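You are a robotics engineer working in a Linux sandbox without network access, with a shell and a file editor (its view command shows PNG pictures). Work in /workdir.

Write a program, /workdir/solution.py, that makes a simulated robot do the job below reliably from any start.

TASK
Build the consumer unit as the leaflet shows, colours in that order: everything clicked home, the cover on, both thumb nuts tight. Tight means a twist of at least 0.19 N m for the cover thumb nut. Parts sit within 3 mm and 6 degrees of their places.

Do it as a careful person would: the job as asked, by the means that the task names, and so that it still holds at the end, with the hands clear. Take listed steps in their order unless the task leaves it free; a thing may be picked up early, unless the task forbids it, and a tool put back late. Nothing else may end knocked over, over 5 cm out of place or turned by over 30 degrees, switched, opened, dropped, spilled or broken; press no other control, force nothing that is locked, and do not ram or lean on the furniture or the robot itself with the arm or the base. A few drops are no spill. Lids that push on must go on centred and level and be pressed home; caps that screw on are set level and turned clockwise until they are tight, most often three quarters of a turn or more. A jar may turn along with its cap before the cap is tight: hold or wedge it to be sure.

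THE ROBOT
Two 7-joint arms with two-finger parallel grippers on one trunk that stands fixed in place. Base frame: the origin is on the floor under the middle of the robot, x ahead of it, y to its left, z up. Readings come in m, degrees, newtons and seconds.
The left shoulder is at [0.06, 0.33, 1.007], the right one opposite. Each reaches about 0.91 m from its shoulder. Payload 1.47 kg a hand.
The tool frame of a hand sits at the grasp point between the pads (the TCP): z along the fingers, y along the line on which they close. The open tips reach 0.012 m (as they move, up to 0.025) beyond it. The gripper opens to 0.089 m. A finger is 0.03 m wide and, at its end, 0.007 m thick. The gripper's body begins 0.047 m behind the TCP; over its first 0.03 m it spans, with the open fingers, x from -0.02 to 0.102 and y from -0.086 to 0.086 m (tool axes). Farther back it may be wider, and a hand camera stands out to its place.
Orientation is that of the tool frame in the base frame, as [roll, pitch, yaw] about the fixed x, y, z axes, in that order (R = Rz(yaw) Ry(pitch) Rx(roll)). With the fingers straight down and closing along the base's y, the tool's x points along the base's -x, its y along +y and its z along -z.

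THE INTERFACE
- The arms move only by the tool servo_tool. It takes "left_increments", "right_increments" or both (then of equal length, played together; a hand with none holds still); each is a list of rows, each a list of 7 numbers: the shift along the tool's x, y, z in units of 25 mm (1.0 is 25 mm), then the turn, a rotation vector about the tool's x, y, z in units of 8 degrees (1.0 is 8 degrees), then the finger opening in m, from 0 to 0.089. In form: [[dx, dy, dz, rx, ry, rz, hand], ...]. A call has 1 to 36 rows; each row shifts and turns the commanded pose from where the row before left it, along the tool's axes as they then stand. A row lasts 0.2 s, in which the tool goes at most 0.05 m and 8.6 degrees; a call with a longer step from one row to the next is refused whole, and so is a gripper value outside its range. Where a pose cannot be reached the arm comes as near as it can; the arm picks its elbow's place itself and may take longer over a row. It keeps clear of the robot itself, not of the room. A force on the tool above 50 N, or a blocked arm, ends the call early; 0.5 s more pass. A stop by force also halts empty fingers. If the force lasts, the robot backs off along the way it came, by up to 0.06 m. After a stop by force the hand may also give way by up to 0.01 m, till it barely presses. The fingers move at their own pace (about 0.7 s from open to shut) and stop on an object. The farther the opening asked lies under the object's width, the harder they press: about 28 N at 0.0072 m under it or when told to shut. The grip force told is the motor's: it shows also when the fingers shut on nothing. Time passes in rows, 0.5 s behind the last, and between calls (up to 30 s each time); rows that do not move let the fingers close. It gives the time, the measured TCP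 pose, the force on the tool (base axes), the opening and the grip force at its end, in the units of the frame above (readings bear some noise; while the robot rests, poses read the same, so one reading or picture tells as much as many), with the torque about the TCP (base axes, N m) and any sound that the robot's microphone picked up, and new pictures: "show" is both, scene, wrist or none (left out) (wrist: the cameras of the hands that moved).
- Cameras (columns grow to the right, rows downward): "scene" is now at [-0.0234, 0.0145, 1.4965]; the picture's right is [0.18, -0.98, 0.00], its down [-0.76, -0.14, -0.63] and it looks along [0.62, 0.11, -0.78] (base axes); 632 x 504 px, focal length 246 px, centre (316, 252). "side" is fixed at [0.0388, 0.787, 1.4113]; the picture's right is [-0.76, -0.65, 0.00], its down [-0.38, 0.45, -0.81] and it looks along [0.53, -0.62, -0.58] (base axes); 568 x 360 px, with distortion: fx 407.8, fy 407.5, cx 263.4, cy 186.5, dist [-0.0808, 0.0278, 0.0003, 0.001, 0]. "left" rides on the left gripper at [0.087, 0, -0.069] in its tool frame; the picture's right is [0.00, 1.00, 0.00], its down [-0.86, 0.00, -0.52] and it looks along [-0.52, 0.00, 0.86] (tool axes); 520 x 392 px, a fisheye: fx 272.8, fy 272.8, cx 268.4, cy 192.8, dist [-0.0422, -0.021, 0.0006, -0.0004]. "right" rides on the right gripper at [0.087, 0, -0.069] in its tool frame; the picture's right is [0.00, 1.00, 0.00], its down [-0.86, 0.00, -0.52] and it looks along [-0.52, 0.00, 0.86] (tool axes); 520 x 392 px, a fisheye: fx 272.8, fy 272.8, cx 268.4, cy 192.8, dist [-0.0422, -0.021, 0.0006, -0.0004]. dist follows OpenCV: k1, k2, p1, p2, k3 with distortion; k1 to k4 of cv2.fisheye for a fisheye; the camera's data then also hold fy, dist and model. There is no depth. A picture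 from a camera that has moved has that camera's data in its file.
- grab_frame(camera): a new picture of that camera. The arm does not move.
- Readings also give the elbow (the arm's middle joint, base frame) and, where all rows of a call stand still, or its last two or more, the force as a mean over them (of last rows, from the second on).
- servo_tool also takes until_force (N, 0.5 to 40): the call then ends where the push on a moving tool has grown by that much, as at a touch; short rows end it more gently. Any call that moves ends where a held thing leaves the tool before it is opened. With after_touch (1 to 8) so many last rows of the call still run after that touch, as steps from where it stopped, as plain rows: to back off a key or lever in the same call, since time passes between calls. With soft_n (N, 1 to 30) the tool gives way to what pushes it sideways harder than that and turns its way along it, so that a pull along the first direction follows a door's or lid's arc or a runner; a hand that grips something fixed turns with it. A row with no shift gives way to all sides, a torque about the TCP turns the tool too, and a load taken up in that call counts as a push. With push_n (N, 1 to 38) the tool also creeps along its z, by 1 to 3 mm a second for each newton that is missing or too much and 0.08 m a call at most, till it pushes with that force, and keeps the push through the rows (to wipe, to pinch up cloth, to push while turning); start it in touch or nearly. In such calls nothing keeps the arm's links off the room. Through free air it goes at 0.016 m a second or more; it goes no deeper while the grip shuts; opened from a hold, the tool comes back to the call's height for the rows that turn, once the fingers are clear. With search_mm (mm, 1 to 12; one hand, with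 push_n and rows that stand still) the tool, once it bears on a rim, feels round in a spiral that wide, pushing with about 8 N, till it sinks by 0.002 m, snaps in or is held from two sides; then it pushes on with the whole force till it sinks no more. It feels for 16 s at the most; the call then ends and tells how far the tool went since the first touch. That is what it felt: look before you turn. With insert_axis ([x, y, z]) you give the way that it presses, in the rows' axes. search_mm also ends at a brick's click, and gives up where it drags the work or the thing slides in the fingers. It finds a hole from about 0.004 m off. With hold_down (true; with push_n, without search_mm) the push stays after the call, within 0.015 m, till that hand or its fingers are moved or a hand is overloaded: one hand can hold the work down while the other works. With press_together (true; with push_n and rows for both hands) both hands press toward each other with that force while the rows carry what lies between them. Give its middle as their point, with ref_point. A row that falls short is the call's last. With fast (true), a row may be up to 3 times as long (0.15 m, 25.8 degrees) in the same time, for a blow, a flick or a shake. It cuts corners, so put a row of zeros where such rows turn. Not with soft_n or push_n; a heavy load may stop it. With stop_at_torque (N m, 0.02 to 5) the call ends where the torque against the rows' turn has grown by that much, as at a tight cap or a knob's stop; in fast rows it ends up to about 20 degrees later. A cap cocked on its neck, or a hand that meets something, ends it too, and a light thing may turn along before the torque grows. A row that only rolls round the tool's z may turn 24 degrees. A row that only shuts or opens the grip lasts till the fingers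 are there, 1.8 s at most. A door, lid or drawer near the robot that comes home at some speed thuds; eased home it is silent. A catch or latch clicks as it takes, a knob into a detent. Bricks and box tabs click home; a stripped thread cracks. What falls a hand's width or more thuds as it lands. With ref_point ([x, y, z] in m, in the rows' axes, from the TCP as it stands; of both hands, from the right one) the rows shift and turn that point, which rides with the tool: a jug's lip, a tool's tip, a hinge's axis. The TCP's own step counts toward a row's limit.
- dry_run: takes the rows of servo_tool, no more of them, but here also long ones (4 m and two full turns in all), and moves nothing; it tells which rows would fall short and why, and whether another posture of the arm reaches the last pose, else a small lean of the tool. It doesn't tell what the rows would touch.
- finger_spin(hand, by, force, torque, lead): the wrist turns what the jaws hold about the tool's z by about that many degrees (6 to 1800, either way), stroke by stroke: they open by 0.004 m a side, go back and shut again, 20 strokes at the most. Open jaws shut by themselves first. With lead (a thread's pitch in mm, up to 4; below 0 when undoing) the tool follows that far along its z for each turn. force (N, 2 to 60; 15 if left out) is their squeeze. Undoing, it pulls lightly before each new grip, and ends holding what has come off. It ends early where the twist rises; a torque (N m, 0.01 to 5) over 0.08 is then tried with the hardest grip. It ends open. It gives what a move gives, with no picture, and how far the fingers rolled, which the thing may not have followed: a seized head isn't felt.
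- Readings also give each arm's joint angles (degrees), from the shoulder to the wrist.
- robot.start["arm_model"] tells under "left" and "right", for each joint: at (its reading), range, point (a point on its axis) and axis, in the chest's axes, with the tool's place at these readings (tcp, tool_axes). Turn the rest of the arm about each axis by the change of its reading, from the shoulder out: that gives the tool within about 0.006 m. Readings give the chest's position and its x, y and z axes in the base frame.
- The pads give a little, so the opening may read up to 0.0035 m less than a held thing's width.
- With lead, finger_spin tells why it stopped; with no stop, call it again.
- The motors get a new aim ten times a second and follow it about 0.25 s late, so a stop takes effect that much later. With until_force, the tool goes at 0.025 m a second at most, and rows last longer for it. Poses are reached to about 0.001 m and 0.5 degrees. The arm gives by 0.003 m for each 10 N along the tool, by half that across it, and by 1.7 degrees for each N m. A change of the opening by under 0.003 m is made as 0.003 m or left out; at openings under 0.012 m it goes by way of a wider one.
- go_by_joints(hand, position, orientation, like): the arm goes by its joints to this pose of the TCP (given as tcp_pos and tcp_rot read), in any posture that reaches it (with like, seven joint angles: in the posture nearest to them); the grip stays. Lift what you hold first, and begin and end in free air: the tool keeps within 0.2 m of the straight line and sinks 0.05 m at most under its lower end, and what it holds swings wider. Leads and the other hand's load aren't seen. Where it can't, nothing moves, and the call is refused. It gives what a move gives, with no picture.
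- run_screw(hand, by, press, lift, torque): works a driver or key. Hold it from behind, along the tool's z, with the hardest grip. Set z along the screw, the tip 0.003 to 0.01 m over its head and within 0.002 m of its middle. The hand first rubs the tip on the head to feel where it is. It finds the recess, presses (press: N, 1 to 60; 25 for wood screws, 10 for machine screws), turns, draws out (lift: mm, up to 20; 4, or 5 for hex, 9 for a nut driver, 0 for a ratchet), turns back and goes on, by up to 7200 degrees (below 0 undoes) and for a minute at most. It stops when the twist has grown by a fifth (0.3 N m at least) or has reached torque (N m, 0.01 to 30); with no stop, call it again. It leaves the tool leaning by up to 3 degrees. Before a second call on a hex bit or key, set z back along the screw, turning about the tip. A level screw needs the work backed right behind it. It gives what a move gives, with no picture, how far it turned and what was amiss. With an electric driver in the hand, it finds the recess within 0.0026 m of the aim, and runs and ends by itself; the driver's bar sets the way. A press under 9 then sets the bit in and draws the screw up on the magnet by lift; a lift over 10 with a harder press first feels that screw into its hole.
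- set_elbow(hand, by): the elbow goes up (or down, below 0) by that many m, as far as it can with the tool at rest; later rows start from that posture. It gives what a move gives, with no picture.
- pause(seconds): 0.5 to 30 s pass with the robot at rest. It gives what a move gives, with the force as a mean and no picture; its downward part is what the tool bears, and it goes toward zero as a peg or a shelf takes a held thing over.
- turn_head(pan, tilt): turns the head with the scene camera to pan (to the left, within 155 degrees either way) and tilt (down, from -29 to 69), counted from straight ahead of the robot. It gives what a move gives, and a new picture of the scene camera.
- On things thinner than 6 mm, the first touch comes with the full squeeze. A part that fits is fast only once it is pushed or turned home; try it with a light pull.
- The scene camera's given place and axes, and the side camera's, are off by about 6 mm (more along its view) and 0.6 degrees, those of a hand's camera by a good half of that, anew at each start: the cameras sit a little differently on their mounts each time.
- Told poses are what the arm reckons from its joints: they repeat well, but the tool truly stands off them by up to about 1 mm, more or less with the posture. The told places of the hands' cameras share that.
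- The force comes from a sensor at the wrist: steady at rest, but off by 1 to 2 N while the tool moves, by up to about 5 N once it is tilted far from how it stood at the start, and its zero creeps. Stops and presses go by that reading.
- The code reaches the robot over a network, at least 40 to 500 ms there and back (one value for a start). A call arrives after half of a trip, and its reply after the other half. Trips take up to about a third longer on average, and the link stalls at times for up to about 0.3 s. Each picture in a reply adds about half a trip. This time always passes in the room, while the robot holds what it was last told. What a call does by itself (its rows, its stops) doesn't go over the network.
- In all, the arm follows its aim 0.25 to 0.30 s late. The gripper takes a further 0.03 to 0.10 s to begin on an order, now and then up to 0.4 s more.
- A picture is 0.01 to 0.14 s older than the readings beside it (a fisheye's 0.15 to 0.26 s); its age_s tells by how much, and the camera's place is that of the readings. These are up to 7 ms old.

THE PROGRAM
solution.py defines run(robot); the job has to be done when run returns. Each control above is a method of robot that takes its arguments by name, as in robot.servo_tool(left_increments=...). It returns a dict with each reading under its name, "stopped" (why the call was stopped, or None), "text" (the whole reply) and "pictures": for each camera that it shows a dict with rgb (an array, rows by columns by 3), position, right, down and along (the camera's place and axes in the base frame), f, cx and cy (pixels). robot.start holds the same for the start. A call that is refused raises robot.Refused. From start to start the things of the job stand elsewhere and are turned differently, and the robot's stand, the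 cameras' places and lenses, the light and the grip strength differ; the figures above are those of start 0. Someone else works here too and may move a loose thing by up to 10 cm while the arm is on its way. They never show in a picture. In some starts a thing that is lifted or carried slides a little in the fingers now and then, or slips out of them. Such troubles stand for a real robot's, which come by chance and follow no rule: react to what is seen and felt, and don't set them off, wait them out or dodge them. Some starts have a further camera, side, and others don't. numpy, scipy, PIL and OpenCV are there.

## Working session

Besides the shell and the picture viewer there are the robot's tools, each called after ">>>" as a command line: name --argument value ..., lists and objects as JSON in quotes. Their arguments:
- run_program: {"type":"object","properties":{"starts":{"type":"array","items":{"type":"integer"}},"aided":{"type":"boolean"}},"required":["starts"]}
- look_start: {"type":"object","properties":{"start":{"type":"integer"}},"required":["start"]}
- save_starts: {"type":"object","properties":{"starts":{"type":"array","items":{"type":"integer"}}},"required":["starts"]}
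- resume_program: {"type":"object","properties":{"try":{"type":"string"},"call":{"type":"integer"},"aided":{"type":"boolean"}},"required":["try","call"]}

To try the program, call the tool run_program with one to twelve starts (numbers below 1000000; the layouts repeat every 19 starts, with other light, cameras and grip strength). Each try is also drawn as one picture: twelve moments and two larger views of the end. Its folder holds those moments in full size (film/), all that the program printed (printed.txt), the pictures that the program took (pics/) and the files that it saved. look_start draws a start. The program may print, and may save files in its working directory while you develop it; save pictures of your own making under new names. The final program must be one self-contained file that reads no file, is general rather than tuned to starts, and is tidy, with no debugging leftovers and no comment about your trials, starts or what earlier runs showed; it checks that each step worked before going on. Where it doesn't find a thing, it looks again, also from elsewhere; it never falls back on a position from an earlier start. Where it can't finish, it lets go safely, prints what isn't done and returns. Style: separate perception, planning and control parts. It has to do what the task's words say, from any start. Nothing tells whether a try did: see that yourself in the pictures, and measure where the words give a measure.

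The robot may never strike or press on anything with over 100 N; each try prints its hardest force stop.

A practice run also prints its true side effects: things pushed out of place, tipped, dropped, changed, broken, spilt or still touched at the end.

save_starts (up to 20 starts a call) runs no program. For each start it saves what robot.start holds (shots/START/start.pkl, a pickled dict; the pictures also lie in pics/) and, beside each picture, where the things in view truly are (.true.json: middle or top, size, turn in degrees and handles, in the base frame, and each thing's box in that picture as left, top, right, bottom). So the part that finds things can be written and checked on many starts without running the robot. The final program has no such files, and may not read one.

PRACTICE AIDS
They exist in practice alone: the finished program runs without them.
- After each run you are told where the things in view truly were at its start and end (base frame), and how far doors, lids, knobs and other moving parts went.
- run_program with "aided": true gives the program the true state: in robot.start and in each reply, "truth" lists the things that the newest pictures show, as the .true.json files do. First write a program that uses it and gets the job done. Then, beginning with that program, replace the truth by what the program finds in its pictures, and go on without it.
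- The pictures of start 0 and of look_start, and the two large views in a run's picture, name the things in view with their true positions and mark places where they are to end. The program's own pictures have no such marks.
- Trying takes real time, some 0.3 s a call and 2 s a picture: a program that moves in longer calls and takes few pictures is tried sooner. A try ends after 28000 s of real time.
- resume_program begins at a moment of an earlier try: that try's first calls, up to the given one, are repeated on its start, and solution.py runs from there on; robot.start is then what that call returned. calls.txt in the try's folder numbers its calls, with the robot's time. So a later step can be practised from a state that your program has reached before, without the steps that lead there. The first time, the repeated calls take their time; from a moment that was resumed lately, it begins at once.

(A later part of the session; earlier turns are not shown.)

```bash
cd /workdir && cat src/a_geometry.py src/b_parts.py
```

```text
"""Assembles a consumer unit with a two-armed robot.

The file has five parts: geometry and part models, perception, planning, control, and the job itself.
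Lengths are in millimetres, angles in degrees and poses are 4 x 4 matrices in the robot's base frame.
"""
import contextlib
import itertools
import re
from dataclasses import dataclass
from functools import lru_cache

import cv2
import numpy as np
from scipy.spatial.transform import Rotation

# ======================================================================================================
# Geometry
# ======================================================================================================

X, Y, Z = np.eye(3)


def shift(x=0.0, y=0.0, z=0.0):
    pose = np.eye(4)
    pose[:3, 3] = x, y, z
    return pose


def turn(axis, degrees=1.0):
    pose = np.eye(4)
    pose[:3, :3] = Rotation.from_rotvec(np.asarray(axis, float) * degrees, degrees=True).as_matrix()
    return pose


def nudge(values):
    """The pose given by a shift (first three values) and a rotation vector (last three)."""
    return shift(*values[:3]) @ turn(values[3:])


def pose_from(position, axes):
    """A pose from a position and nearly orthogonal axes (columns)."""
    u, _, vt = np.linalg.svd(axes)
    pose = shift(*position)
    pose[:3, :3] = u @ vt
    return pose


def invert(pose):
    return np.linalg.inv(pose)


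def carry(pose, points):
    """Points given in the frame of a pose, in the frame that the pose is given in."""
    return points @ np.swapaxes(pose[..., :3, :3], -1, -2) + pose[..., None, :3, 3]


def dot(a, b):
    return np.einsum('...i,...i', a, b)


def unit(vectors):
    return vectors / (np.linalg.norm(vectors, axis=-1, keepdims=True) + 1e-12)


def rotation_vector(pose):
    return Rotation.from_matrix(pose[..., :3, :3]).as_rotvec(degrees=True)


def apart(a, b):
    """Distance and angle between two poses."""
    between = invert(a) @ b
    return np.linalg.norm(between[:3, 3]), np.linalg.norm(rotation_vector(between))


def raised(pose, height):
    return shift(z=height) @ pose


def spun(pose, degrees):
    """A pose turned about the vertical through its own origin."""
    return shift(*pose[:3, 3]) @ turn(Z, degrees) @ shift(*-pose[:3, 3]) @ pose


def grid(*axes):
    return np.stack(np.meshgrid(*axes, indexing='ij'), -1).reshape(-1, len(axes))


class Solid:
    """A convex solid of one colour between two parallel polygons with matching corners."""

    def __init__(self, lower, upper, colour):
        self.lower, self.upper, self.colour = np.array(lower, float), np.array(upper, float), colour
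        self.corners = np.vstack([self.lower, self.upper])
        self.centre = self.corners.mean(0)
        self.radius = np.linalg.norm(self.corners - self.centre, axis=1).max()
        rim = np.roll(self.lower, -1, 0) - self.lower
        cap = np.cross(rim[0], rim[1])
        normals = unit(np.vstack([np.cross(rim, self.upper - self.lower), cap, cap]))
        anchors = np.vstack([self.lower, self.lower[0], self.upper[0]])
        self.normals = normals * np.sign(((anchors - self.centre) * normals).sum(1))[:, None]
        self.offsets = (self.normals * anchors).sum(1)

    def moved(self, pose):
        return Solid(carry(pose, self.lower), carry(pose, self.upper), self.colour)

    def edges(self):
        pairs = [(ring, np.roll(ring, -1, 0)) for ring in (self.lower, self.upper)] + [(self.lower, self.upper)]
        return [edge for starts, ends in pairs for edge in zip(starts, ends)]

    def contains(self, points, margin=0.0):
        return (points @ self.normals.T < self.offsets + margin).all(-1)

    def cast(self, origins, rays):
        """Distance along each ray to the solid (infinite where it misses) and the normal there."""
        speed = self.normals @ rays.T
        speed[np.abs(speed) < 1e-9] = 1e-9
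        reach = (self.offsets[:, None] - self.normals @ np.atleast_2d(origins).T) / speed
        entering = np.where(speed < 0, reach, -np.inf)
        entry, leave = entering.max(0), np.where(speed > 0, reach, np.inf).min(0)
        return np.where((entry < leave) & (entry > 0), entry, np.inf), self.normals[entering.argmax(0)]


def box(xs, ys, zs, colour):
    """A box from its three ranges; a single number stands for the range from minus that to plus that."""
    (x0, x1), (y0, y1) = ((-r, r) if np.isscalar(r) else r for r in (xs, ys))
    return Solid(*([(x0, y0, z), (x1, y0, z), (x1, y1, z), (x0, y1, z)] for z in zs), colour)


def drum(radii, zs, colour, at=(0, 0)):
    """An upright cylinder, or a cone's frustum if two radii are given."""
    angles = np.arange(16) * np.pi / 8
    circle = np.c_[np.cos(angles), np.sin(angles)] * 1.013
    rings = [np.c_[circle * r + at, np.full(16, z)] for r, z in zip(np.broadcast_to(radii, 2), zs)]
    return Solid(*rings, colour)


def frame_of(outer, inner, zs, colour):
    """Four boxes round a rectangular opening; both rectangles are given as (x0, x1, y0, y1)."""
    (x0, x1, y0, y1), (u0, u1, v0, v1) = outer, inner
    return [box((x0, x1), (y0, v0), zs, colour), box((x0, x1), (v1, y1), zs, colour),
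            box((x0, u0), (y0, y1), zs, colour), box((u1, x1), (y0, y1), zs, colour)]


class Shape:
    """A union of solids."""

    def __init__(self, solids):
        self.solids = solids
        self.corners = np.vstack([solid.corners for solid in solids])
        self.centre = (self.corners.min(0) + self.corners.max(0)) / 2
        self.radius = np.linalg.norm(self.corners - self.centre, axis=1).max()

    @lru_cache(maxsize=None)
    def edge_samples(self, spacing):
        """Points on the edges and the edges' directions there."""
        points, directions = [], []
        for start, end in (edge for solid in self.solids for edge in solid.edges()):
            length = np.linalg.norm(end - start)
            if length > 0.8:
                count = max(1, round(length / spacing))
                points.append(start + np.outer((np.arange(count) + 0.5) / count, end - start))
                directions.append(np.tile((end - start) / length, (count, 1)))
        return np.vstack(points), np.vstack(directions)

    def contains(self, points, margin=0.0):
        return np.any([solid.contains(points, margin) for solid in self.solids], 0)

    def cast(self, origin, rays):
        """Distance, colour and normal of the first surface on each ray from one origin."""
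        depth, colour, normal = np.full(len(rays), np.inf), np.zeros(len(rays), int), np.zeros((len(rays), 3))
        near = rays_towards(self, origin, rays)
        near_rays = rays[near]
        for solid in self.solids if len(near) else ():
            aimed = near[rays_towards(solid, origin, near_rays)]
            distance, facing = solid.cast(origin, rays[aimed])
            first = distance < depth[aimed] - 1e-6
            hit = aimed[first]
            depth[hit], colour[hit], normal[hit] = distance[first], solid.colour, facing[first]
        return depth, colour, normal


def rays_towards(body, origin, rays):
    """Indices of the rays that meet a body's bounding sphere."""
    offset = body.centre - origin
    beyond = offset @ offset - body.radius ** 2
    return np.flatnonzero(rays @ offset > np.sqrt(beyond)) if beyond > 0 else np.arange(len(rays))


# ======================================================================================================
# Part models. Each has its origin in the middle of its underside. Seen from the robot, the fitted unit
# has x to the right and y away.
# ======================================================================================================

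(TABLE, WHITE, GREY, DARK, BLACK, SHADOW, RED, ORANGE, BRASS, YELLOW, LIME, GREEN, BLUE, PURPLE,
 COPPER, SCREWS, NAVY, OLIVE) = range(18)

WAY_PITCH, RAIL_Y, FLOOR_Z, COVER_TOP = 18.0, -12.0, 7.6, 68.5
GROMMET_Z, BAR_Z, MODULE_Z, COVER_Z, BLANK_Z = 0.8, 7.6, 14.5, 26.4, 60.5
SHOULDER_Z, NOSE_Z, NOSE_Y = 49.5, 67.5, 22.4
GROMMET_HOLES = (-30.0, -75.0), (40.0, -75.0)
NEUTRAL_SEAT, EARTH_SEAT = (-78.0, 62.0), (28.0, 62.0)
STUDS = (-120.0, -72.0), (120.0, 66.0)
STUD_TOP = 78.5
YAWS = np.arange(0, 360, 15)


def base_shape():
    solids = [box(145, 95, (0, FLOOR_Z), WHITE), *frame_of((-145, 145, -95, 95), (-142, 142, -92, 92), (0, 26), WHITE),
              box(117.3, (-29.5, 5.5), (FLOOR_Z, 18.5), GREY), box(115, (-20.8, -11.2), (18.5, 19), COPPER)]
    for side in (-1, 1):
        solids += [box(sorted((117.3 * side, 123.8 * side)), (-32, 8), (FLOOR_Z, 31), GREY),
                   box(sorted((145 * side, 163 * side)), 14, (0, 3), GREY)]
    for x, y in (NEUTRAL_SEAT, EARTH_SEAT):
        solids += frame_of((x - 43, x + 43, y - 10.4, y + 10.4), (x - 40.2, x + 40.2, y - 7.5, y + 7.5),
                           (FLOOR_Z, 13), WHITE)
    for stud in STUDS:
        solids += [drum(6, (FLOOR_Z, 65.5), WHITE, stud), drum(2, (65.5, STUD_TOP), BRASS, stud)]
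    return Shape(solids + [drum(9.6, (FLOOR_Z, FLOOR_Z + 0.1), SHADOW, hole) for hole in GROMMET_HOLES])


def cover_shape():
    outline = (-145, 145, -95, 95)
    return Shape(frame_of(outline, (-117.3, 117.3, -34.7, 11.2), (39, 42), WHITE)
                 + frame_of(outline, (-142, 142, -92, 92), (0, 42), WHITE)
                 + [drum(3, (42, 42.1), SHADOW, stud) for stud in STUDS])


def module_shape(width, colour, toggle):
    half = width / 2
    solids = [box(half, 41, (5.5, SHOULDER_Z), WHITE), box(half, (17.7, 41), (0, SHOULDER_Z), WHITE),
              box(half, (-41, -17.7), (0, SHOULDER_Z), WHITE), box(half - 0.3, NOSE_Y, (SHOULDER_Z, NOSE_Z), colour),
              box(half - 1.3, (8.3, 18.3), (NOSE_Z, NOSE_Z + 0.1), WHITE)]
    if toggle:
        return Shape(solids + [box(half - 2.8, (-14.5, -7.5), (NOSE_Z, 77), BLACK)])
    return Shape(solids + [box(6, (-14.5, -7.5), (NOSE_Z, NOSE_Z + 0.1), GREEN)])


def bar_shape(colour, shaded, distant=False):
    """A terminal bar. From a distance its screws blend with the brass."""
    screws = [drum(2.1, (23.7, 25.3), GREY, (x, 0)) for x in np.arange(-31.5, 32, 9)]
    return Shape([box(40, 7, (0, 15.8), colour), box(40, 7, (15.8, 15.9), shaded), box(37, 4.2, (15.9, 23.7), BRASS),
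                  *([box(37, 4.2, (23.7, 23.8), SCREWS)] if distant else screws)])


def grommet_shape():
    return Shape([drum(9.3, (0, 7), BLACK), drum(13.5, (7, 15.5), BLACK), drum((13.5, 7), (15.5, 22), BLACK)])


def nut_shape():
    return Shape([drum(7, (0, 4), BRASS), drum(12.4, (4, 13.7), BRASS), drum(2.4, (13.7, 13.8), SHADOW)])


def blank_shape():
    return Shape([box(8.5, 22.2, (0, 8), GREY), box(8.6, 25.7, (8, 10), GREY), box(6.75, 13.5, (10, 19.8), GREY)])


def leaflet_shape():
    """The leaflet's stand, a leaning board on a floor flap, with the origin in the middle of its front edge."""
    edges = [[(-210, y, z), (210, y, z), (210, y + 4, z), (-210, y + 4, z)] for y, z in ((0, 0), (141, 265))]
    return Shape([Solid(*edges, WHITE), box(210, (0, 195), (0, 2), WHITE)])


def finger_reach(opening):
    """How far the fingertips reach beyond the grasp point; the fingers swing on 55 mm links."""
    return np.sqrt(55 ** 2 - (opening / 2 - 8) ** 2) - 29.1


@lru_cache(maxsize=64)
def finger_shape(opening, margin=0.0):
    """Both fingers with their links, in the tool frame."""
    tip, half, solids = finger_reach(opening), opening / 2, []
    for side in (-1, 1):
        def across(inner, outer):
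            return sorted((side * (inner - margin), side * (outer + margin)))
        solids += [box(15 + margin, across(half, half + 7), (tip - 14 - margin, tip + margin), BLACK),
                   box(16 + margin, across(half, half + 12.5), (tip - 42, tip - 14 + margin), BLACK)]
        rings = [[(x * (17 + margin), y, z) for x, y in zip((-1, 1, 1, -1), np.repeat(across(half, half + out), 2))]
                 for z, out in ((tip - 53, 49), (tip - 36, 16))]
        solids += [Solid(*rings, BLACK), box(17 + margin, across(min(half, 20), half + 49), (-70, tip - 53), BLACK)]
    return Shape(solids)


@dataclass(eq=False)
class Hold:
    """Two opposite faces that the pads can take, given as the box between them and the axis across them."""
    axis: int
    low: tuple
    high: tuple
    final: bool = False     # whether the part may be fitted by it
    cost: float = 0.0


@dataclass(eq=False)
class Fitting:
    """How a part goes to its place, in heights above that place."""
    entry: float            # where it is still free
    mouth: float            # where a light push leaves it at the most if it has found the way in
    push: float             # that push, in newtons
    sidestep: float = 0.0   # how far it keeps from its neighbour on its way down to the entry


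@dataclass(eq=False)
class Kind:
    """What is known of a sort of part beforehand."""
    name: str
    shape: Shape
    holds: tuple = ()
    fitting: Fitting = None
    symmetry: int = 360     # the turn about its own z that leaves it the same; 0 if it is round
    tilts: tuple = ()       # the turns from upright into the other ways in which it can lie
    distant: Shape = None   # how it looks from a distance, if not like its shape

    def __post_init__(self):
        self.rests = []
        for tilt in (np.eye(4), *self.tilts):
            x, y, _ = carry(tilt, self.shape.centre)[0] * (tilt[2, 2] < 0.5)
            self.rests.append(shift(-x, -y, -carry(tilt, self.shape.corners)[:, 2].min()) @ tilt)


@dataclass(eq=False)
class Thing:
    """A part, or the leaflet, and where it is believed to be."""
    kind: Kind
    pose: np.ndarray = None
    fitted: bool = False

    def cast(self, origin, rays):
        local = invert(self.pose)
        return self.kind.shape.cast(local[:3, :3] @ origin + local[:3, 3], rays @ local[:3, :3].T)

    @property
    def centre(self):
        return carry(self.pose, self.kind.shape.centre)[0]

    @property
    def rest(self):
        """The index of the rest of its kind that it lies in."""
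        return int(np.argmax([rest[2, :3] @ self.pose[2, :3] for rest in self.kind.rests]))

    def lies_flat(self, level):
        """Whether it is in one of its rests on the table."""
        return np.allclose(self.pose[2], self.kind.rests[self.rest][2] + [0, 0, 0, level], atol=0.02)


def alike(kind, pose):
    """The poses in which a part looks the same as at this one."""
    return np.array([pose @ turn(Z, yaw) for yaw in (range(0, 360, kind.symmetry) if kind.symmetry else YAWS)])


class Relief:
    """The heights of some things as seen from above, and of the walls round the table if it is given."""
    CORNER, SIZE = np.array([100.0, -900.0]), np.array([1100.0, 1800.0])
    BACK_WALL, SIDE_WALL_GAP = 980.0, 85.0

    def __init__(self, things, table=None):
        self.slabs, self.maps = [], {}
        for solid, pose in ((solid, thing.pose) for thing in things for solid in thing.kind.shape.solids):
            lower, upper = carry(pose, solid.lower), carry(pose, solid.upper)
            shares = np.linspace(0, 1, 2 + int(np.linalg.norm(upper[0] - lower[0]) / 50) ** 2)
            rings = [lower + share * (upper - lower) for share in shares]
            self.slabs += [np.vstack(pair) for pair in zip(rings, rings[1:])]
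        if table is not None:
            self.slabs += [box(*ranges, (0, 1500), TABLE).corners for ranges in
                           (((self.BACK_WALL, 1200), 900), ((100, 1200), (-900, table[:, 1].min() - self.SIDE_WALL_GAP)))]
        self.slabs.sort(key=lambda slab: slab[:, 2].max())

    def heights(self, points, margin):
        """The greatest height within a margin round each point; zero where there is nothing."""
        cell = max(0.5, margin / 6)
        if margin not in self.maps:
            image = np.zeros((self.SIZE / cell).astype(int)[::-1], np.float32)
            for slab in self.slabs:
                hull = cv2.convexHull(((slab[:, :2] - self.CORNER) / cell * 16 - 8).astype(np.int32))
                cv2.fillConvexPoly(image, hull, slab[:, 2].max(), shift=4)
                cv2.polylines(image, [hull], True, slab[:, 2].max(), max(1, round(2 * margin / cell) - 1), shift=4)
            self.maps[margin] = image
        image = self.maps[margin]
        columns, rows = (((points[..., i] - self.CORNER[i]) / cell).astype(int) for i in (0, 1))
        return image[rows.clip(0, len(image) - 1), columns.clip(0, image.shape[1] - 1)]

    def headroom(self, points, margin):
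        """For each set of points, how far it could sink before it comes within a margin of anything."""
        return (points[..., 2] - self.heights(points, margin)).min(-1)


def module_kind(name, width, colour, toggle=True):
    half = width / 2
    holds = (Hold(1, (-half, -NOSE_Y, SHOULDER_Z), (half, NOSE_Y, NOSE_Z), final=True),
             Hold(1, (-half, -41, 15), (half, 41, SHOULDER_Z), cost=0.3),
             Hold(0, (-half, -22, 30), (half, 22, NOSE_Z), cost=0.3),
             Hold(2, (-half, 24, 0), (half, 41, SHOULDER_Z), cost=1.5),
             Hold(2, (-half, -41, 0), (half, -24, SHOULDER_Z), cost=1.5))
    return Kind(name, module_shape(width, colour, toggle), holds, Fitting(15, 6.0, 14, 2.5),
                tilts=(turn(Y, 90), turn(Y, -90)))


def bar_kind(name, *colours):
    holds = (Hold(1, (-22, -7, 0), (22, 7, 16), final=True),
             Hold(0, (-40, -7, 0), (40, 7, 16), final=True, cost=0.5),
             Hold(2, (-22, -4.5, 0), (22, 4.5, 24.5)))
    return Kind(name, bar_shape(*colours), holds, Fitting(11, 4.4, 8), 180, (turn(X, 90),), bar_shape(*colours, True))


ON_SIDE = (turn(Y, 90),)
BASE = Kind('base', base_shape())
LEAFLET = Kind('leaflet', leaflet_shape())
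COVER = Kind('cover', cover_shape(), (Hold(0, (117.3, -28, 12), (145, 8, 33), final=True),
                                      Hold(0, (-145, -28, 12), (-117.3, 8, 33)),
                                      Hold(1, (-16, -95, 12), (16, -34.7, 33))), Fitting(21, 3.0, 6))
MAIN_SWITCH = module_kind('main switch', 35.3, RED)
SURGE = module_kind('surge module', 17.6, ORANGE, toggle=False)
EARTH_LEAKAGE = module_kind('earth leakage module', 35.3, DARK)
PURPLE_BREAKER = module_kind('purple breaker', 17.6, PURPLE)
BLUE_BREAKER = module_kind('blue breaker', 17.6, BLUE)
YELLOW_BREAKER = module_kind('yellow breaker', 17.6, YELLOW)
GREEN_BREAKER = module_kind('green breaker', 17.6, GREEN)
NEUTRAL_BAR = bar_kind('neutral bar', BLUE, NAVY)
EARTH_BAR = bar_kind('earth bar', LIME, OLIVE)
GROMMET = Kind('cable grommet', grommet_shape(), (Hold(1, (-6, -13.4, 7), (6, 13.4, 15.5), final=True),),
               Fitting(12, 5.9, 14), 0, ON_SIDE)
NUT = Kind('thumb nut', nut_shape(), (Hold(1, (-6, -12, 4), (6, 12, 14), final=True),), Fitting(14, 7.5, 6), 0, ON_SIDE)
BLANK = Kind('blanking plate', blank_shape(), (Hold(1, (-6.75, -13.5, 10), (6.75, 13.5, 19.8), final=True),
                                               Hold(0, (-8.6, -20, 0), (8.6, 20, 10), cost=0.3),
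                                               Hold(1, (-8.6, -25.7, 6), (8.6, 25.7, 10), cost=1.0)),
             Fitting(12, 7.0, 14, 1.0), 180, ON_SIDE)
MODULES = (MAIN_SWITCH, SURGE, EARTH_LEAKAGE, PURPLE_BREAKER, BLUE_BREAKER, YELLOW_BREAKER, GREEN_BREAKER)


def way(number, height):
    return shift(WAY_PITCH * (number - 7), RAIL_Y, height)


# The leaflet's steps in their order: each part and its place in the frame of the base.
BUILD = (*((GROMMET, shift(*hole, GROMMET_Z)) for hole in GROMMET_HOLES),
         (NEUTRAL_BAR, shift(*NEUTRAL_SEAT, BAR_Z)), (EARTH_BAR, shift(*EARTH_SEAT, BAR_Z)),
         (MAIN_SWITCH, way(1.5, MODULE_Z)), (SURGE, way(3, MODULE_Z)), (EARTH_LEAKAGE, way(4.5, MODULE_Z)),
         (PURPLE_BREAKER, way(6, MODULE_Z)), (PURPLE_BREAKER, way(7, MODULE_Z)), (BLUE_BREAKER, way(8, MODULE_Z)),
         (YELLOW_BREAKER, way(9, MODULE_Z)), (GREEN_BREAKER, way(10, MODULE_Z)), (GREEN_BREAKER, way(11, MODULE_Z)),
         (COVER, shift(z=COVER_Z)),
         *((NUT, shift(*stud, COVER_TOP)) for stud in STUDS),
         (BLANK, way(12, BLANK_Z)), (BLANK, way(13, BLANK_Z)))
```

```bash
cd /workdir && cat src/c_vision.py src/d_search.py
```

```text
# ======================================================================================================
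# Perception: pictures, colours, and fitting models to them
# ======================================================================================================

CAMERA_ON_TOOL = pose_from([87, 0, -69], np.array([[0, 1, 0], [-0.8561, 0, -0.5168], [-0.5168, 0, 0.8561]]).T)

# For each colour: log(red / green), log(blue / green), their spread along and across that direction,
# and its brightness as a share of white: the least on a side face, the least on a top face, the most.
PALETTE = np.array([
    [0.20, -0.19, 0.065, 0.030, 0.22, 0.22, 0.80],    # table
    [0.01, -0.01, 0.040, 0.030, 0.30, 0.62, 1.50],    # white
    [-0.02, 0.04, 0.030, 0.025, 0.25, 0.45, 0.95],    # grey
    [-0.01, 0.05, 0.045, 0.040, 0.08, 0.22, 0.46],    # dark
    [-0.01, 0.03, 0.045, 0.040, 0.00, 0.00, 0.32],    # black
    [0.10, -0.08, 0.090, 0.060, 0.00, 0.00, 0.27],    # shadow
    [0.88, -0.05, 0.200, 0.080, 0.20, 0.45, 1.20],    # red
    [0.46, -0.75, 0.150, 0.070, 0.35, 0.65, 1.40],    # orange
    [0.19, -0.61, 0.100, 0.045, 0.30, 0.55, 1.40],    # brass
    [0.15, -0.97, 0.170, 0.045, 0.35, 0.55, 1.40],    # yellow
    [-0.45, -0.65, 0.140, 0.065, 0.12, 0.55, 1.20],   # lime
    [-0.54, -0.44, 0.150, 0.060, 0.20, 0.35, 0.85],   # green
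    [-0.37, 0.51, 0.130, 0.065, 0.18, 0.45, 1.20],    # blue
    [0.32, 0.56, 0.140, 0.055, 0.20, 0.40, 1.10],     # purple
    [0.50, -0.40, 0.110, 0.045, 0.45, 0.50, 1.30],    # copper
    [0.11, -0.27, 0.170, 0.030, 0.30, 0.52, 1.30],    # steel screws in brass
    [-0.16, 0.35, 0.120, 0.055, 0.10, 0.15, 0.70],    # navy: blue in the shade
    [-0.22, -0.48, 0.130, 0.070, 0.12, 0.25, 0.70],   # olive: lime in the shade
], np.float32)


def colour_features(rgb):
    """Chroma and brightness of white-balanced pixels."""
    logs = np.log(rgb + 0.06)
    return logs[..., 0] - logs[..., 1], logs[..., 2] - logs[..., 1], rgb.max(-1)


def likeness(features, colour, on_top=False):
    """How well pixels go with a colour (one, or one for each pixel), from 0 to 1."""
    red, blue, brightness = features
    mid_red, mid_blue, along, across, side_low, top_low, high = np.moveaxis(PALETTE[colour], -1, 0)
    low = top_low if on_top else side_low
    hue = np.arctan2(mid_blue, mid_red)
    red, blue = red - mid_red, blue - mid_blue
    misfit = (((red * np.cos(hue) + blue * np.sin(hue)) / along) ** 2
              + ((blue * np.cos(hue) - red * np.sin(hue)) / across) ** 2
              + ((brightness - np.clip(brightness, low, high)) / 0.05) ** 2)
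    return 1 / (1 + (misfit / 5) ** 2)


def unlike(first, second):
    """Whether two colours can be told apart."""
    def typical(colour):
        return PALETTE[colour, 0], PALETTE[colour, 1], PALETTE[colour, 5:].mean(-1)
    return np.maximum(likeness(typical(first), second), likeness(typical(second), first)) < 0.4


def white_of(rgb):
    """The mean of a picture's brightest neutral pixels that are not burnt out."""
    pixels = rgb[::3, ::3].reshape(-1, 3).astype(np.float32)
    pixels = pixels[pixels.max(1) < 250]
    darkest = pixels.min(1)
    low, high = np.percentile(darkest, [95, 99])
    return pixels[(darkest >= low) & (darkest <= high)].mean(0)


def sample(image, pixels):
    """An image's values at pixel positions of any array shape."""
    flat = np.nan_to_num(pixels.reshape(-1, 2)).astype(np.float32)
    padded = np.resize(flat, (-(-len(flat) // 1024), 1024, 2)) if len(flat) else np.zeros((1, 1, 2), np.float32)
    values = cv2.remap(image, padded, None, cv2.INTER_LINEAR)
    return values.reshape(-1, *image.shape[2:])[:len(flat)].reshape(pixels.shape[:-1] + image.shape[2:])


class Camera:
    """A hand's fisheye camera: its lens, the error of its mount and its colour cast."""

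    def __init__(self, pictures):
        first = pictures[0]
        self.focus, self.middle = np.array([first['f'], first['fy']]), np.array([first['cx'], first['cy']])
        angles = np.linspace(0, 1.3, 1301)
        self.lens = angles, angles * (1 + sum(k * angles ** (2 * i + 2) for i, k in enumerate(first['dist'])))
        self.mount = np.eye(4)
        cast = np.median([white / white.mean() for white in (white_of(p['rgb']) for p in pictures)], 0)
        self.cast = cast.astype(np.float32)
        rows, columns = np.indices(first['rgb'].shape[:2])
        self.field = ((np.hypot(columns - self.middle[0], rows - self.middle[1]) < 252)
                      & (rows > 2) & (rows < 335) & (columns > 2) & (columns < columns.max() - 2))

    def pixels(self, points):
        radius = np.hypot(points[..., 0], points[..., 1]) + 1e-9
        scale = np.interp(np.arctan2(radius, points[..., 2]), *self.lens, right=9) / radius
        return points[..., :2] * scale[..., None] * self.focus + self.middle

    def rays(self, pixels):
        flat = (pixels - self.middle) / self.focus
        radius = np.hypot(flat[..., 0], flat[..., 1]) + 1e-9
        angle = np.interp(radius, *self.lens[::-1])
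        return np.concatenate([flat * (np.sin(angle) / radius)[..., None], np.cos(angle)[..., None]], -1)


class View:
    """One picture of a hand's camera, taken with the fingers at some opening."""

    def __init__(self, camera, picture, opening):
        self.camera = camera
        axes = np.array([picture['right'], picture['down'], picture['along']]).T
        self.told = pose_from(np.array(picture['position']) * 1000, axes)
        self.tool = self.told @ invert(CAMERA_ON_TOOL)
        rgb = cv2.GaussianBlur(picture['rgb'].astype(np.float32), (0, 0), 0.6) / camera.cast
        darkest = rgb.min(-1)[camera.field]
        red, blue, _ = colour_features(rgb[camera.field] / 200)
        brown = rgb[camera.field][(red > 0.1) & (blue < -0.08), 1]
        table_white = 1.9 * np.median(brown) if len(brown) > 5000 else 0
        self.rgb = rgb / np.float32(max(np.percentile(darkest, 97), table_white))
        self.clear = self.clear_of_fingers(max(0, round(opening)))

    def clear_of_fingers(self, opening):
        """The mask of the pixels that show the room."""
        eye = invert(self.tool) @ self.pose
        height, width = self.camera.field.shape
        pixels = grid(np.arange(0, height, 2.0), np.arange(0, width, 2.0))[:, ::-1] + 0.5
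        depth = finger_shape(opening, 1.0).cast(eye[:3, 3], self.camera.rays(pixels) @ eye[:3, :3].T)[0]
        free = np.isinf(depth).reshape(-(-height // 2), -1).repeat(2, 0).repeat(2, 1)[:height, :width]
        return (free & self.camera.field).astype(np.float32)

    @property
    def pose(self):
        return self.told @ self.camera.mount

    @property
    def eye(self):
        return self.pose[:3, 3]

    def pixels(self, points):
        pose = self.pose
        return self.camera.pixels((points - pose[:3, 3]) @ pose[:3, :3])

    def rays(self, pixels):
        return self.camera.rays(pixels) @ self.pose[:3, :3].T

    def shows(self, pixels):
        return sample(self.clear, pixels) > 0.99

    def features(self, pixels):
        return colour_features(sample(self.rgb, pixels))

    def render(self, things, pixels):
        """Distance, colour, normal and index of the thing that each pixel should show; -1 for the table."""
        rays, eye = self.rays(pixels), self.eye
        depth, colour = np.full(len(rays), np.inf), np.full(len(rays), TABLE)
        normal, owner = np.zeros((len(rays), 3)), np.full(len(rays), -1)
        for index, thing in enumerate(things):
            distance, seen, facing = thing.cast(eye, rays)
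            first = distance < depth
            depth[first], colour[first], normal[first], owner[first] = distance[first], seen[first], facing[first], index
        return depth, colour, normal, owner


class Contour:
    """The edges of a thing that a view should show, with the colours expected on their two sides."""

    def __init__(self, view, thing, others):
        self.view = view
        points, directions = thing.kind.shape.edge_samples(max(1.5, thing.kind.shape.radius / 35))
        self.points, self.directions = points, directions
        pixels, normals, stretch = self.project(thing.pose)
        usable = view.shows(pixels + 2 * normals) & view.shows(pixels - 2 * normals) & (stretch > 0.3)
        points, directions, pixels, normals = (a[usable] for a in (points, directions, pixels, normals))
        sides = np.concatenate([pixels - 0.35 * normals, pixels + 0.35 * normals])
        depth, colour, facing, owner = (a.reshape(2, len(points), *a.shape[1:])
                                        for a in view.render([thing, *others], sides))
        distance = np.linalg.norm(carry(thing.pose, points) - view.eye, axis=1)
        touching = (owner == 0) & (np.abs(depth - distance) < 2)
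        in_front = (depth < distance - 2).any(0)
        creased = (colour[0] != colour[1]) | ((facing[0] * facing[1]).sum(1) < 0.7) | ~touching.all(0)
        keep = touching.any(0) & ~in_front & creased
        self.points, self.directions, self.colours = points[keep], directions[keep], colour[:, keep]
        wide = np.concatenate([pixels[keep] - 1.8 * normals[keep], pixels[keep] + 1.8 * normals[keep]])
        broad = (view.render([thing, *others], wide)[1].reshape(2, -1) == self.colours).all(0)
        self.contrasting = broad & unlike(*self.colours)
        self.telling = self.contrasting if self.contrasting.sum() > 20 else broad & (self.colours[0] != self.colours[1])

    def project(self, pose):
        """Pixels of the edge points, the edges' normals there, and how little the edges are foreshortened."""
        world = carry(pose, self.points)
        pixels = self.view.pixels(world)
        step = self.view.pixels(world + 0.1 * self.directions @ pose[:3, :3].T) - pixels
        scale = 10 * np.linalg.norm(world - self.view.eye, axis=1) / self.view.camera.focus[0]
        return pixels, unit(step)[:, ::-1] * [-1, 1], np.linalg.norm(step, axis=1) * scale

    def by_colour(self, pixels, normals, reach):
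        """Offsets along the normals at which the expected change of colour is seen, and its strength."""
        steps = np.arange(-reach - 2, reach + 2.01, 0.5)
        line = pixels[:, None] + steps[:, None] * normals[:, None]
        features = self.view.features(line)
        lead = likeness(features, self.colours[0][:, None]) - likeness(features, self.colours[1][:, None])
        total = np.cumsum(np.pad(lead * self.view.shows(line), ((0, 0), (1, 0))), 1)
        change = ((total[:, 4:-5] - total[:, :-9]) - (total[:, 9:] - total[:, 5:-4])) / 8
        best = (change * (1 - 0.3 * (steps[4:-4] / reach) ** 2)).argmax(1)
        return steps[4:-4][best], np.maximum(change[np.arange(len(best)), best], 0) * self.contrasting

    def by_gradient(self, pixels, normals, reach):
        """Offsets along the normals at which the picture has an edge, and its strength."""
        steps = np.arange(-reach - 1, reach + 1.01, 0.5)
        line = pixels[:, None] + steps[:, None] * normals[:, None]
        along = normals[:, None, ::-1] * [1, -1]
        profile = sum(sample(self.view.rgb, line + k * along) for k in (-1, 0, 1)) / 3
        slope = np.linalg.norm(profile[:, 2:] - profile[:, :-2], axis=2)
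        before, middle, after = slope[:, :-2], slope[:, 1:-1], slope[:, 2:]
        peaks = ((middle >= before) & (middle > after)) * middle * np.exp(-(steps[2:-2] / reach) ** 2)
        rows, best = np.arange(len(pixels)), peaks.argmax(1)
        low, top, high = before[rows, best], middle[rows, best], after[rows, best]
        offsets = steps[2:-2][best] + np.clip(0.25 * (low - high) / (low - 2 * top + high - 1e-9), -0.5, 0.5)
        return offsets, np.clip((top - 0.025) / 0.12, 0, 1) * (peaks[rows, best] > 0)

    def sharp(self, pose):
        """For each edge point, whether the picture has any edge there."""
        offsets, strengths = self.by_gradient(*self.project(pose)[:2], 1.5)
        return (np.abs(offsets) < 0.8) & (strengths > 0.25)

    def support(self, pose):
        """For each edge point between different colours, whether the picture bears it out."""
        return (self.sharp(pose) | (self.by_colour(*self.project(pose)[:2], 1.5)[1] > 0.2))[self.telling]


COARSE = ((Contour.by_colour, 10), (Contour.by_colour, 6), (Contour.by_colour, 4))
FINE = ((Contour.by_colour, 3), (Contour.by_gradient, 2), (Contour.by_gradient, 1.5))


def fit(thing, views, others, apply, spread, stages):
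    """Adjusts some values till the thing's edges lie on those of the pictures, and returns the contours.

    apply(values) moves the thing (or the cameras); spread tells how far from zero each value may well be.
    """
    values, stiffness = np.zeros(len(spread)), 1 / np.square(spread)
    for number, (measure, reach) in enumerate(stages):
        apply(values)
        if number % 2 == 0:
            contours = [c for c in (Contour(view, thing, others) for view in views) if len(c.points)]
        if not contours:
            return []
        projected = [contour.project(thing.pose)[:2] for contour in contours]
        offsets, weights = map(np.concatenate, zip(*(measure(c, *p, reach) for c, p in zip(contours, projected))))
        pixels, normals = map(np.concatenate, zip(*projected))

        def travel(trial):
            apply(trial)
            moved = np.concatenate([c.view.pixels(carry(thing.pose, c.points)) for c in contours])
            return ((moved - pixels) * normals).sum(1)

        slopes = np.stack([travel(values + 0.01 * step) / 0.01 for step in np.eye(len(values))], 1)
        change = np.zeros(len(values))
        for tolerance in (1.0, 0.5, 0.3, 0.25):
            robust = weights / (1 + ((offsets - slopes @ change) / (tolerance * reach)) ** 2)
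            change = np.linalg.solve((slopes.T * robust) @ slopes + np.diag(stiffness),
                                     (slopes.T * robust) @ offsets - stiffness * values)
        values = values + change
    apply(values)
    return contours


def support(contours, pose):
    """The share of a thing's expected edges that the pictures show, and their number."""
    seen = np.concatenate([contour.support(pose) for contour in contours] + [np.zeros(0, bool)])
    return seen.sum() / max(len(seen), 1), len(seen)


def agreement(views, rivals, others):
    """How well each of two poses of a thing explains the colours of those pixels in which they differ."""
    total, count = np.zeros(2), 20
    for view in views:
        pixels = grid(*(np.arange(0.0, size, 2) for size in view.clear.shape))[:, ::-1]
        pixels = pixels[view.shows(pixels) & np.isfinite(rivals[0].cast(view.eye, view.rays(pixels))[0])]
        colours = np.array([view.render([rival, *others], pixels)[1] for rival in rivals])
        differ = colours[0] != colours[1]
        total += likeness(view.features(pixels[differ]), colours[:, differ]).sum(1)
        count += differ.sum()
    return total / count


def fit_standing(thing, views, others, stages, spread=(10, 10, 10)):
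    """Fits a thing's place and turn at its present height; returns its support."""
< truncated lines 284-336 >
...views, known, level):
        self.views, self.known, self.level = views, [], level
        self.depth, self.explained = {}, {}
        for view in views:
            self.depth[view] = np.full(view.clear[::2, ::2].shape, 1e4, np.float32)
            self.explained[view] = likeness(colour_features(view.rgb), TABLE).astype(np.float32)
        for thing in known:
            self.add(thing)

    def add(self, thing):
        self.known.append(thing)
        for view in self.views:
            depth = self.depth[view]
            pixels = grid(*map(np.arange, depth.shape))[:, ::-1] * 2 + 0.5
            distance = thing.cast(view.eye, view.rays(pixels))[0].reshape(depth.shape)
            np.minimum(depth, distance, out=depth, casting='unsafe')
            grown = cv2.dilate(np.isfinite(distance).astype(np.uint8), np.ones((3, 3), np.uint8))
            covered = cv2.resize(grown, view.clear.shape[::-1], interpolation=cv2.INTER_NEAREST) > 0
            features = colour_features(view.rgb[covered])
            colours = {solid.colour for solid in thing.kind.shape.solids}
            fits = np.max([likeness(features, colour) for colour in colours], 0)
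            self.explained[view][covered] = np.maximum(self.explained[view][covered], fits)

    def looks(self, views, points):
        """For each view: the pixels of some points, and how plainly it shows them (zero if hidden)."""
        for view in views:
            offset, pixels = view.eye - points, view.pixels(points)
            distance = np.linalg.norm(offset, axis=1)
            plain = view.shows(pixels) & (distance < sample(self.depth[view], (pixels - 0.5) / 2) + 4)
            yield view, pixels, plain * (np.maximum(offset[:, 2], 0) / distance) ** 3 * (300 / distance) ** 2

    def evidence(self, views, points, colour):
        """How much better a colour at each point explains the views than what is known, from -1 to 1."""
        total, weight = np.zeros(len(points)), np.full(len(points), 0.1)
        for view, pixels, plain in self.looks(views, points):
            seen = plain > 0
            gain = likeness(view.features(pixels[seen]), colour, True) - sample(self.explained[view], pixels[seen])
            total[seen] += plain[seen] * gain
            weight += plain
        return total / weight

    def vacancy(self, views, points):
        """How surely some view sees past each point, from 0 to 1; a half where none shows it."""
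        best, seen = np.zeros(len(points)), np.zeros(len(points), bool)
        for view, pixels, plain in self.looks(views, points):
            best = np.maximum(best, (plain > 0) * sample(self.explained[view], pixels))
            seen |= plain > 0
        return np.where(seen, best, 0.5)

    def lattice(self, area, step):
        xs, ys = (np.arange(area[0][i], area[1][i], step) for i in (0, 1))
        return grid(xs, ys), (len(xs), len(ys))

    def table_outline(self):
        """The corners of the convex region that has the table's colour."""
        spots, size = self.lattice(WORK_AREA + [[-60, -150], [0, 150]], 4)
        total, weight = np.zeros(len(spots)), np.full(len(spots), 1e-3)
        for view, pixels, plain in self.looks(self.views, np.c_[spots, np.full(len(spots), self.level)]):
            total += plain * likeness(view.features(pixels), TABLE)
            weight += plain
        brown = (total / weight > 0.6).reshape(size).astype(np.uint8)
        brown = cv2.morphologyEx(brown, cv2.MORPH_OPEN, np.ones((9, 9), np.uint8))
        _, labels, stats, _ = cv2.connectedComponentsWithStats(brown)
        large = (stats[labels, cv2.CC_STAT_AREA] > 1500) & (brown > 0)
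        return cv2.convexHull(spots[large.ravel()].astype(np.float32))[:, 0]

    def seeds(self, kind, rest, area, count):
        """Places where a kind's telling colour shows up unexplained at the right height."""
        height, colour, _ = max(template(kind, rest)[0], key=lambda layer: (layer[1] not in (WHITE, SCREWS), len(layer[2])))
        spots, size = self.lattice(area, 4)
        points = np.c_[spots, np.full(len(spots), self.level + height)]
        gain = np.maximum(self.evidence(self.views, points, colour), 0).reshape(size)
        spot = cv2.GaussianBlur(gain, (0, 0), 1.3) - 1.2 * cv2.GaussianBlur(gain, (0, 0), 8)
        peaks = np.flatnonzero((spot == cv2.dilate(spot, np.ones((11, 11)))) & (spot > 0.08))
        peaks = peaks[np.argsort(-spot.flat[peaks])[:count]]
        return [(spot.flat[peak], spots[peak]) for peak in peaks]

    def match(self, kind, rest, area, views):
        """The best pose of a kind in one of its rests with its middle in an area, and the score of that."""
        layers, foot = template(kind, rest)
        step = max(2.0, kind.shape.radius / 25)
        half = int(np.linalg.norm(foot, axis=1).max() / step) + 1
        spots, size = self.lattice(area + np.array([[-half * step], [half * step]]), step)
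        shares = np.sqrt([len(points) for _, _, points in layers])
        terms = [(self.evidence(views, np.c_[spots, np.full(len(spots), self.level + height)], colour), points, share)
                 for (height, colour, points), share in zip(layers, shares / shares.sum())]
        terms.append((self.vacancy(views, np.c_[spots, np.full(len(spots), self.level)]) - 1, foot, 0.6))
        best = (-np.inf, None)
        for yaw in np.arange(0, 360 if rest else kind.symmetry or 1, 80 / half):
            score, turned = 0, turn(Z, yaw)[:2, :2]
            for values, points, share in terms:
                kernel = np.zeros((2 * half + 1,) * 2, np.float32)
                np.add.at(kernel, tuple(np.round(points @ turned.T / step + half).astype(int).T), share / len(points))
                score = score + cv2.matchTemplate(values.reshape(size).astype(np.float32), kernel, cv2.TM_CCORR)
            if score.max() > best[0]:
                place = area[0] + step * np.array(np.unravel_index(score.argmax(), score.shape))
                best = score.max(), shift(*place, self.level) @ turn(Z, yaw) @ kind.rests[rest]
        return best

    def find_large(self, kind, area=WORK_AREA):
        """The likeliest pose of a large thing anywhere in an area, and its score."""
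        return self.match(kind, 0, area, self.views)

    def find_small(self, kind, area=WORK_AREA):
        """The likeliest pose of a small part in an area that the edges bear out, and its score."""
        candidates = []
        seeds = [(strength, rest, spot) for rest in range(len(kind.rests))
                 for strength, spot in self.seeds(kind, rest, area, 5)]
        for strength, rest, spot in sorted(seeds, key=lambda seed: -seed[0]):
            if candidates and max(c[0] for c in candidates) > 0.6 and strength < 0.6 * max(s[0] for s in seeds):
                break
            views = best_views(self.views, np.append(spot, self.level + 20), 5)
            slack = 0.6 * kind.shape.radius
            candidates.append((*self.match(kind, rest, np.array([spot - slack, spot + slack]), views), views))
        best = (0, None)
        for score, pose, views in sorted(candidates, key=lambda c: -c[0])[:4]:
            if score > max(best[0], 0.1):
                thing = Thing(kind, pose)
                share, count = fit_standing(thing, views[:4], self.known, COARSE[2:] * 2 + FINE)
                if count > 10 and score * share > best[0]:
                    best = score * share, thing.pose
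        return best



@lru_cache(maxsize=None)
def surface(kind):
    """Points on the faces of a kind that can be seen, from its middle, with their normals and colours."""
    chance, shape, found = np.random.default_rng(0), kind.shape, []
    for eye in shape.centre + 5 * shape.radius * unit(chance.normal(size=(200, 3))):
        rays = unit(chance.uniform(shape.corners.min(0), shape.corners.max(0), (2, 3)) - eye)
        found += [(eye + depth * ray - shape.centre, normal, colour)
                  for ray, depth, colour, normal in zip(rays, *shape.cast(eye, rays)) if np.isfinite(depth)]
    return [np.array(column[:220]) for column in zip(*found)]


class FallenSearch:
    """Looks for a part that may lie any way up and on top of anything, by trying and improving many poses.

    The poses that it tries are those of the part's middle.
    """

    def __init__(self, kind, views, known, level):
        self.kind, self.views, self.known, self.level = kind, views, known, level
        self.relief, self.chance = Relief(known), np.random.default_rng(0)
        self.points, self.normals, colours = surface(kind)
        self.colours, self.paints = np.unique(colours, return_inverse=True)
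        self.weights = np.where(colours == WHITE, 0.4, 1.0)
        self.outline = kind.shape.edge_samples(kind.shape.radius / 3)[0] - kind.shape.centre
        self.outline = self.outline[::1 + len(self.outline) // 150]
        self.maps = [self.gains(view) for view in views]

    def gains(self, view):
        """For every other pixel: the distance of the known things, and how much better each colour explains it."""
        rows, columns = (np.arange(0.5, size, 2) for size in view.clear.shape)
        pixels = grid(rows, columns)[:, ::-1]
        depth, colour, normal, _ = (a.reshape(len(rows), len(columns), -1) for a in view.render(self.known, pixels))
        pixels = pixels.reshape(len(rows), -1, 2)
        features, faces = view.features(pixels), (2 * colour + (normal[..., 2:] > 0.8))[..., 0]
        explained = likeness(features, TABLE)
        for face in np.unique(faces):
            near = cv2.dilate((faces == face).astype(np.uint8), np.ones((3, 3), np.uint8))
            explained = np.maximum(explained, near * likeness(features, face // 2, face % 2))
        gains = [[likeness(features, colour, on_top) - explained for on_top in (False, True)] for colour in self.colours]
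        return depth[..., 0], np.array(gains) * view.shows(pixels)

    def evidence(self, points, normals, paints):
        """The mean gain over the views for bits of surface, each weighed by how squarely it faces the view."""
        total = 0
        for view, (depth, gains) in zip(self.views, self.maps):
            offset, pixels = view.eye - points, view.pixels(points) / 2
            distance = np.sqrt(dot(offset, offset))
            rows, columns = (pixels[..., 1 - i].clip(0, depth.shape[i] - 1).astype(int) for i in (0, 1))
            facing = np.maximum(dot(normals, offset), 0) / distance * (distance < depth[rows, columns] + 3)
            total = total + facing * gains[paints, (normals[..., 2] > 0.8).astype(int), rows, columns]
        return total / len(self.views)

    def gaps(self, poses):
        """How far each pose hovers over what is known, and how far it is above the table."""
        points = carry(poses, self.outline)
        return self.relief.headroom(points, 2), points[..., 2].min(-1) - self.level

    def scores(self, poses):
        over_things, over_table = self.gaps(poses)
        misfit = np.maximum(np.minimum(over_things, over_table), np.maximum(-over_table, 0))
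        normals = self.normals @ poses[..., :3, :3].swapaxes(-1, -2)
        gain = self.evidence(carry(poses, self.points), normals, self.paints) @ self.weights / self.weights.sum()
        return 4 * np.maximum(gain, 0) / (1 + (misfit / (3 + self.kind.shape.radius / 12)) ** 2)

    def shaken(self, poses, distance, angles):
        """Some poses, each shifted and turned by chance; angles are the spreads about the three axes of the room."""
        moved, size = poses.copy(), poses.shape[:-2]
        turns = Rotation.from_rotvec(self.chance.normal(0, angles, (*size, 3)).reshape(-1, 3), degrees=True)
        moved[..., :3, :3] = turns.as_matrix().reshape(*size, 3, 3) @ poses[..., :3, :3]
        moved[..., :3, 3] += self.chance.normal(0, distance, (*size, 3))
        return moved

    def first_guesses(self, area, last, freedom):
        """Poses that put the part's telling colour where that shows up, and poses near its last one."""
        paint, heights = np.bincount(self.paints, self.weights ** 4).argmax(), np.arange(4, 80, 8)
        spots = grid(*(np.arange(area[0][i], area[1][i], 4) for i in (0, 1)), heights[heights < 2 * self.kind.shape.radius])
        spots[:, 2] += np.maximum(self.relief.heights(spots, 2), self.level)
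        odds = np.maximum(self.evidence(spots, unit(np.tile(X + 5 * Z, (len(spots), 1))), paint), 1e-3) ** 4
        poses = self.shaken(self.chance.choice(SIX_WAYS_UP, 6000), 0, freedom * [30, 30, 200])
        marks = self.chance.choice(self.points[self.paints == paint], len(poses))
        poses[:, :3, 3] = self.chance.choice(spots, len(poses), p=odds / odds.sum()) - dot(poses[:, :3, :3], marks[:, None])
        if freedom.all():
            poses[:2000] = self.shaken(np.tile(last @ shift(*self.kind.shape.centre), (2000, 1, 1)), 15, 6)
        poses[:, 2, 3] -= np.minimum(*self.gaps(poses))
        return poses

    def improved(self, poses, freedom):
        """The best poses that some guesses lead to, as far as they differ from each other."""
        radius, distinct = self.kind.shape.radius, []
        poses = poses[np.argsort(-np.concatenate([self.scores(some) for some in np.array_split(poses, 20)]))[:80]]
        for reach in np.geomspace(1, 0.15, 16):
            trials = self.shaken(poses[:, None].repeat(12, 1), reach * (2 + radius / 25), freedom * reach * min(15, 600 / radius))
            trials[:, 0] = poses
            poses = trials[np.arange(len(poses)), self.scores(trials).argmax(1)]
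        for pose in poses[np.argsort(-self.scores(poses))]:
            twins = alike(self.kind, pose)
            if all(np.linalg.norm((twins - other)[:, :3] * [15, 15, 15, 1], axis=(1, 2)).min() > 9 for other in distinct):
                distinct.append(pose)
        return distinct

    def fitted(self, start, freedom):
        """How well the edges and colours bear out a pose once it is fitted, and the part's pose then."""
        thing, centred = Thing(self.kind), shift(*self.kind.shape.centre)

        def apply(values):
            thing.pose = shift(*start[:3, 3]) @ nudge(values) @ shift(*-start[:3, 3]) @ start @ invert(centred)

        contours = fit(thing, self.views[:4], self.known, apply, [5, 5, 5, *(8 * freedom + 1e-3)], COARSE[1:] * 2 + FINE)
        sharp = np.concatenate([contour.sharp(thing.pose) for contour in contours] + [[False]])
        return support(contours, thing.pose)[0] * sharp.mean() * self.scores(thing.pose @ centred), thing.pose

    def find(self, area, last):
        """The likeliest pose of the part in an area, and its score. To lie level is likelier than to lean."""
        found = []
        for freedom, odds in ((Z, 1.0), (np.ones(3), 0.7)):
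            for start in self.improved(self.first_guesses(area, last, freedom), freedom)[:6]:
                score, pose = self.fitted(start, freedom)
                found.append((odds * score, pose))
        return max(found, key=lambda item: item[0])
```

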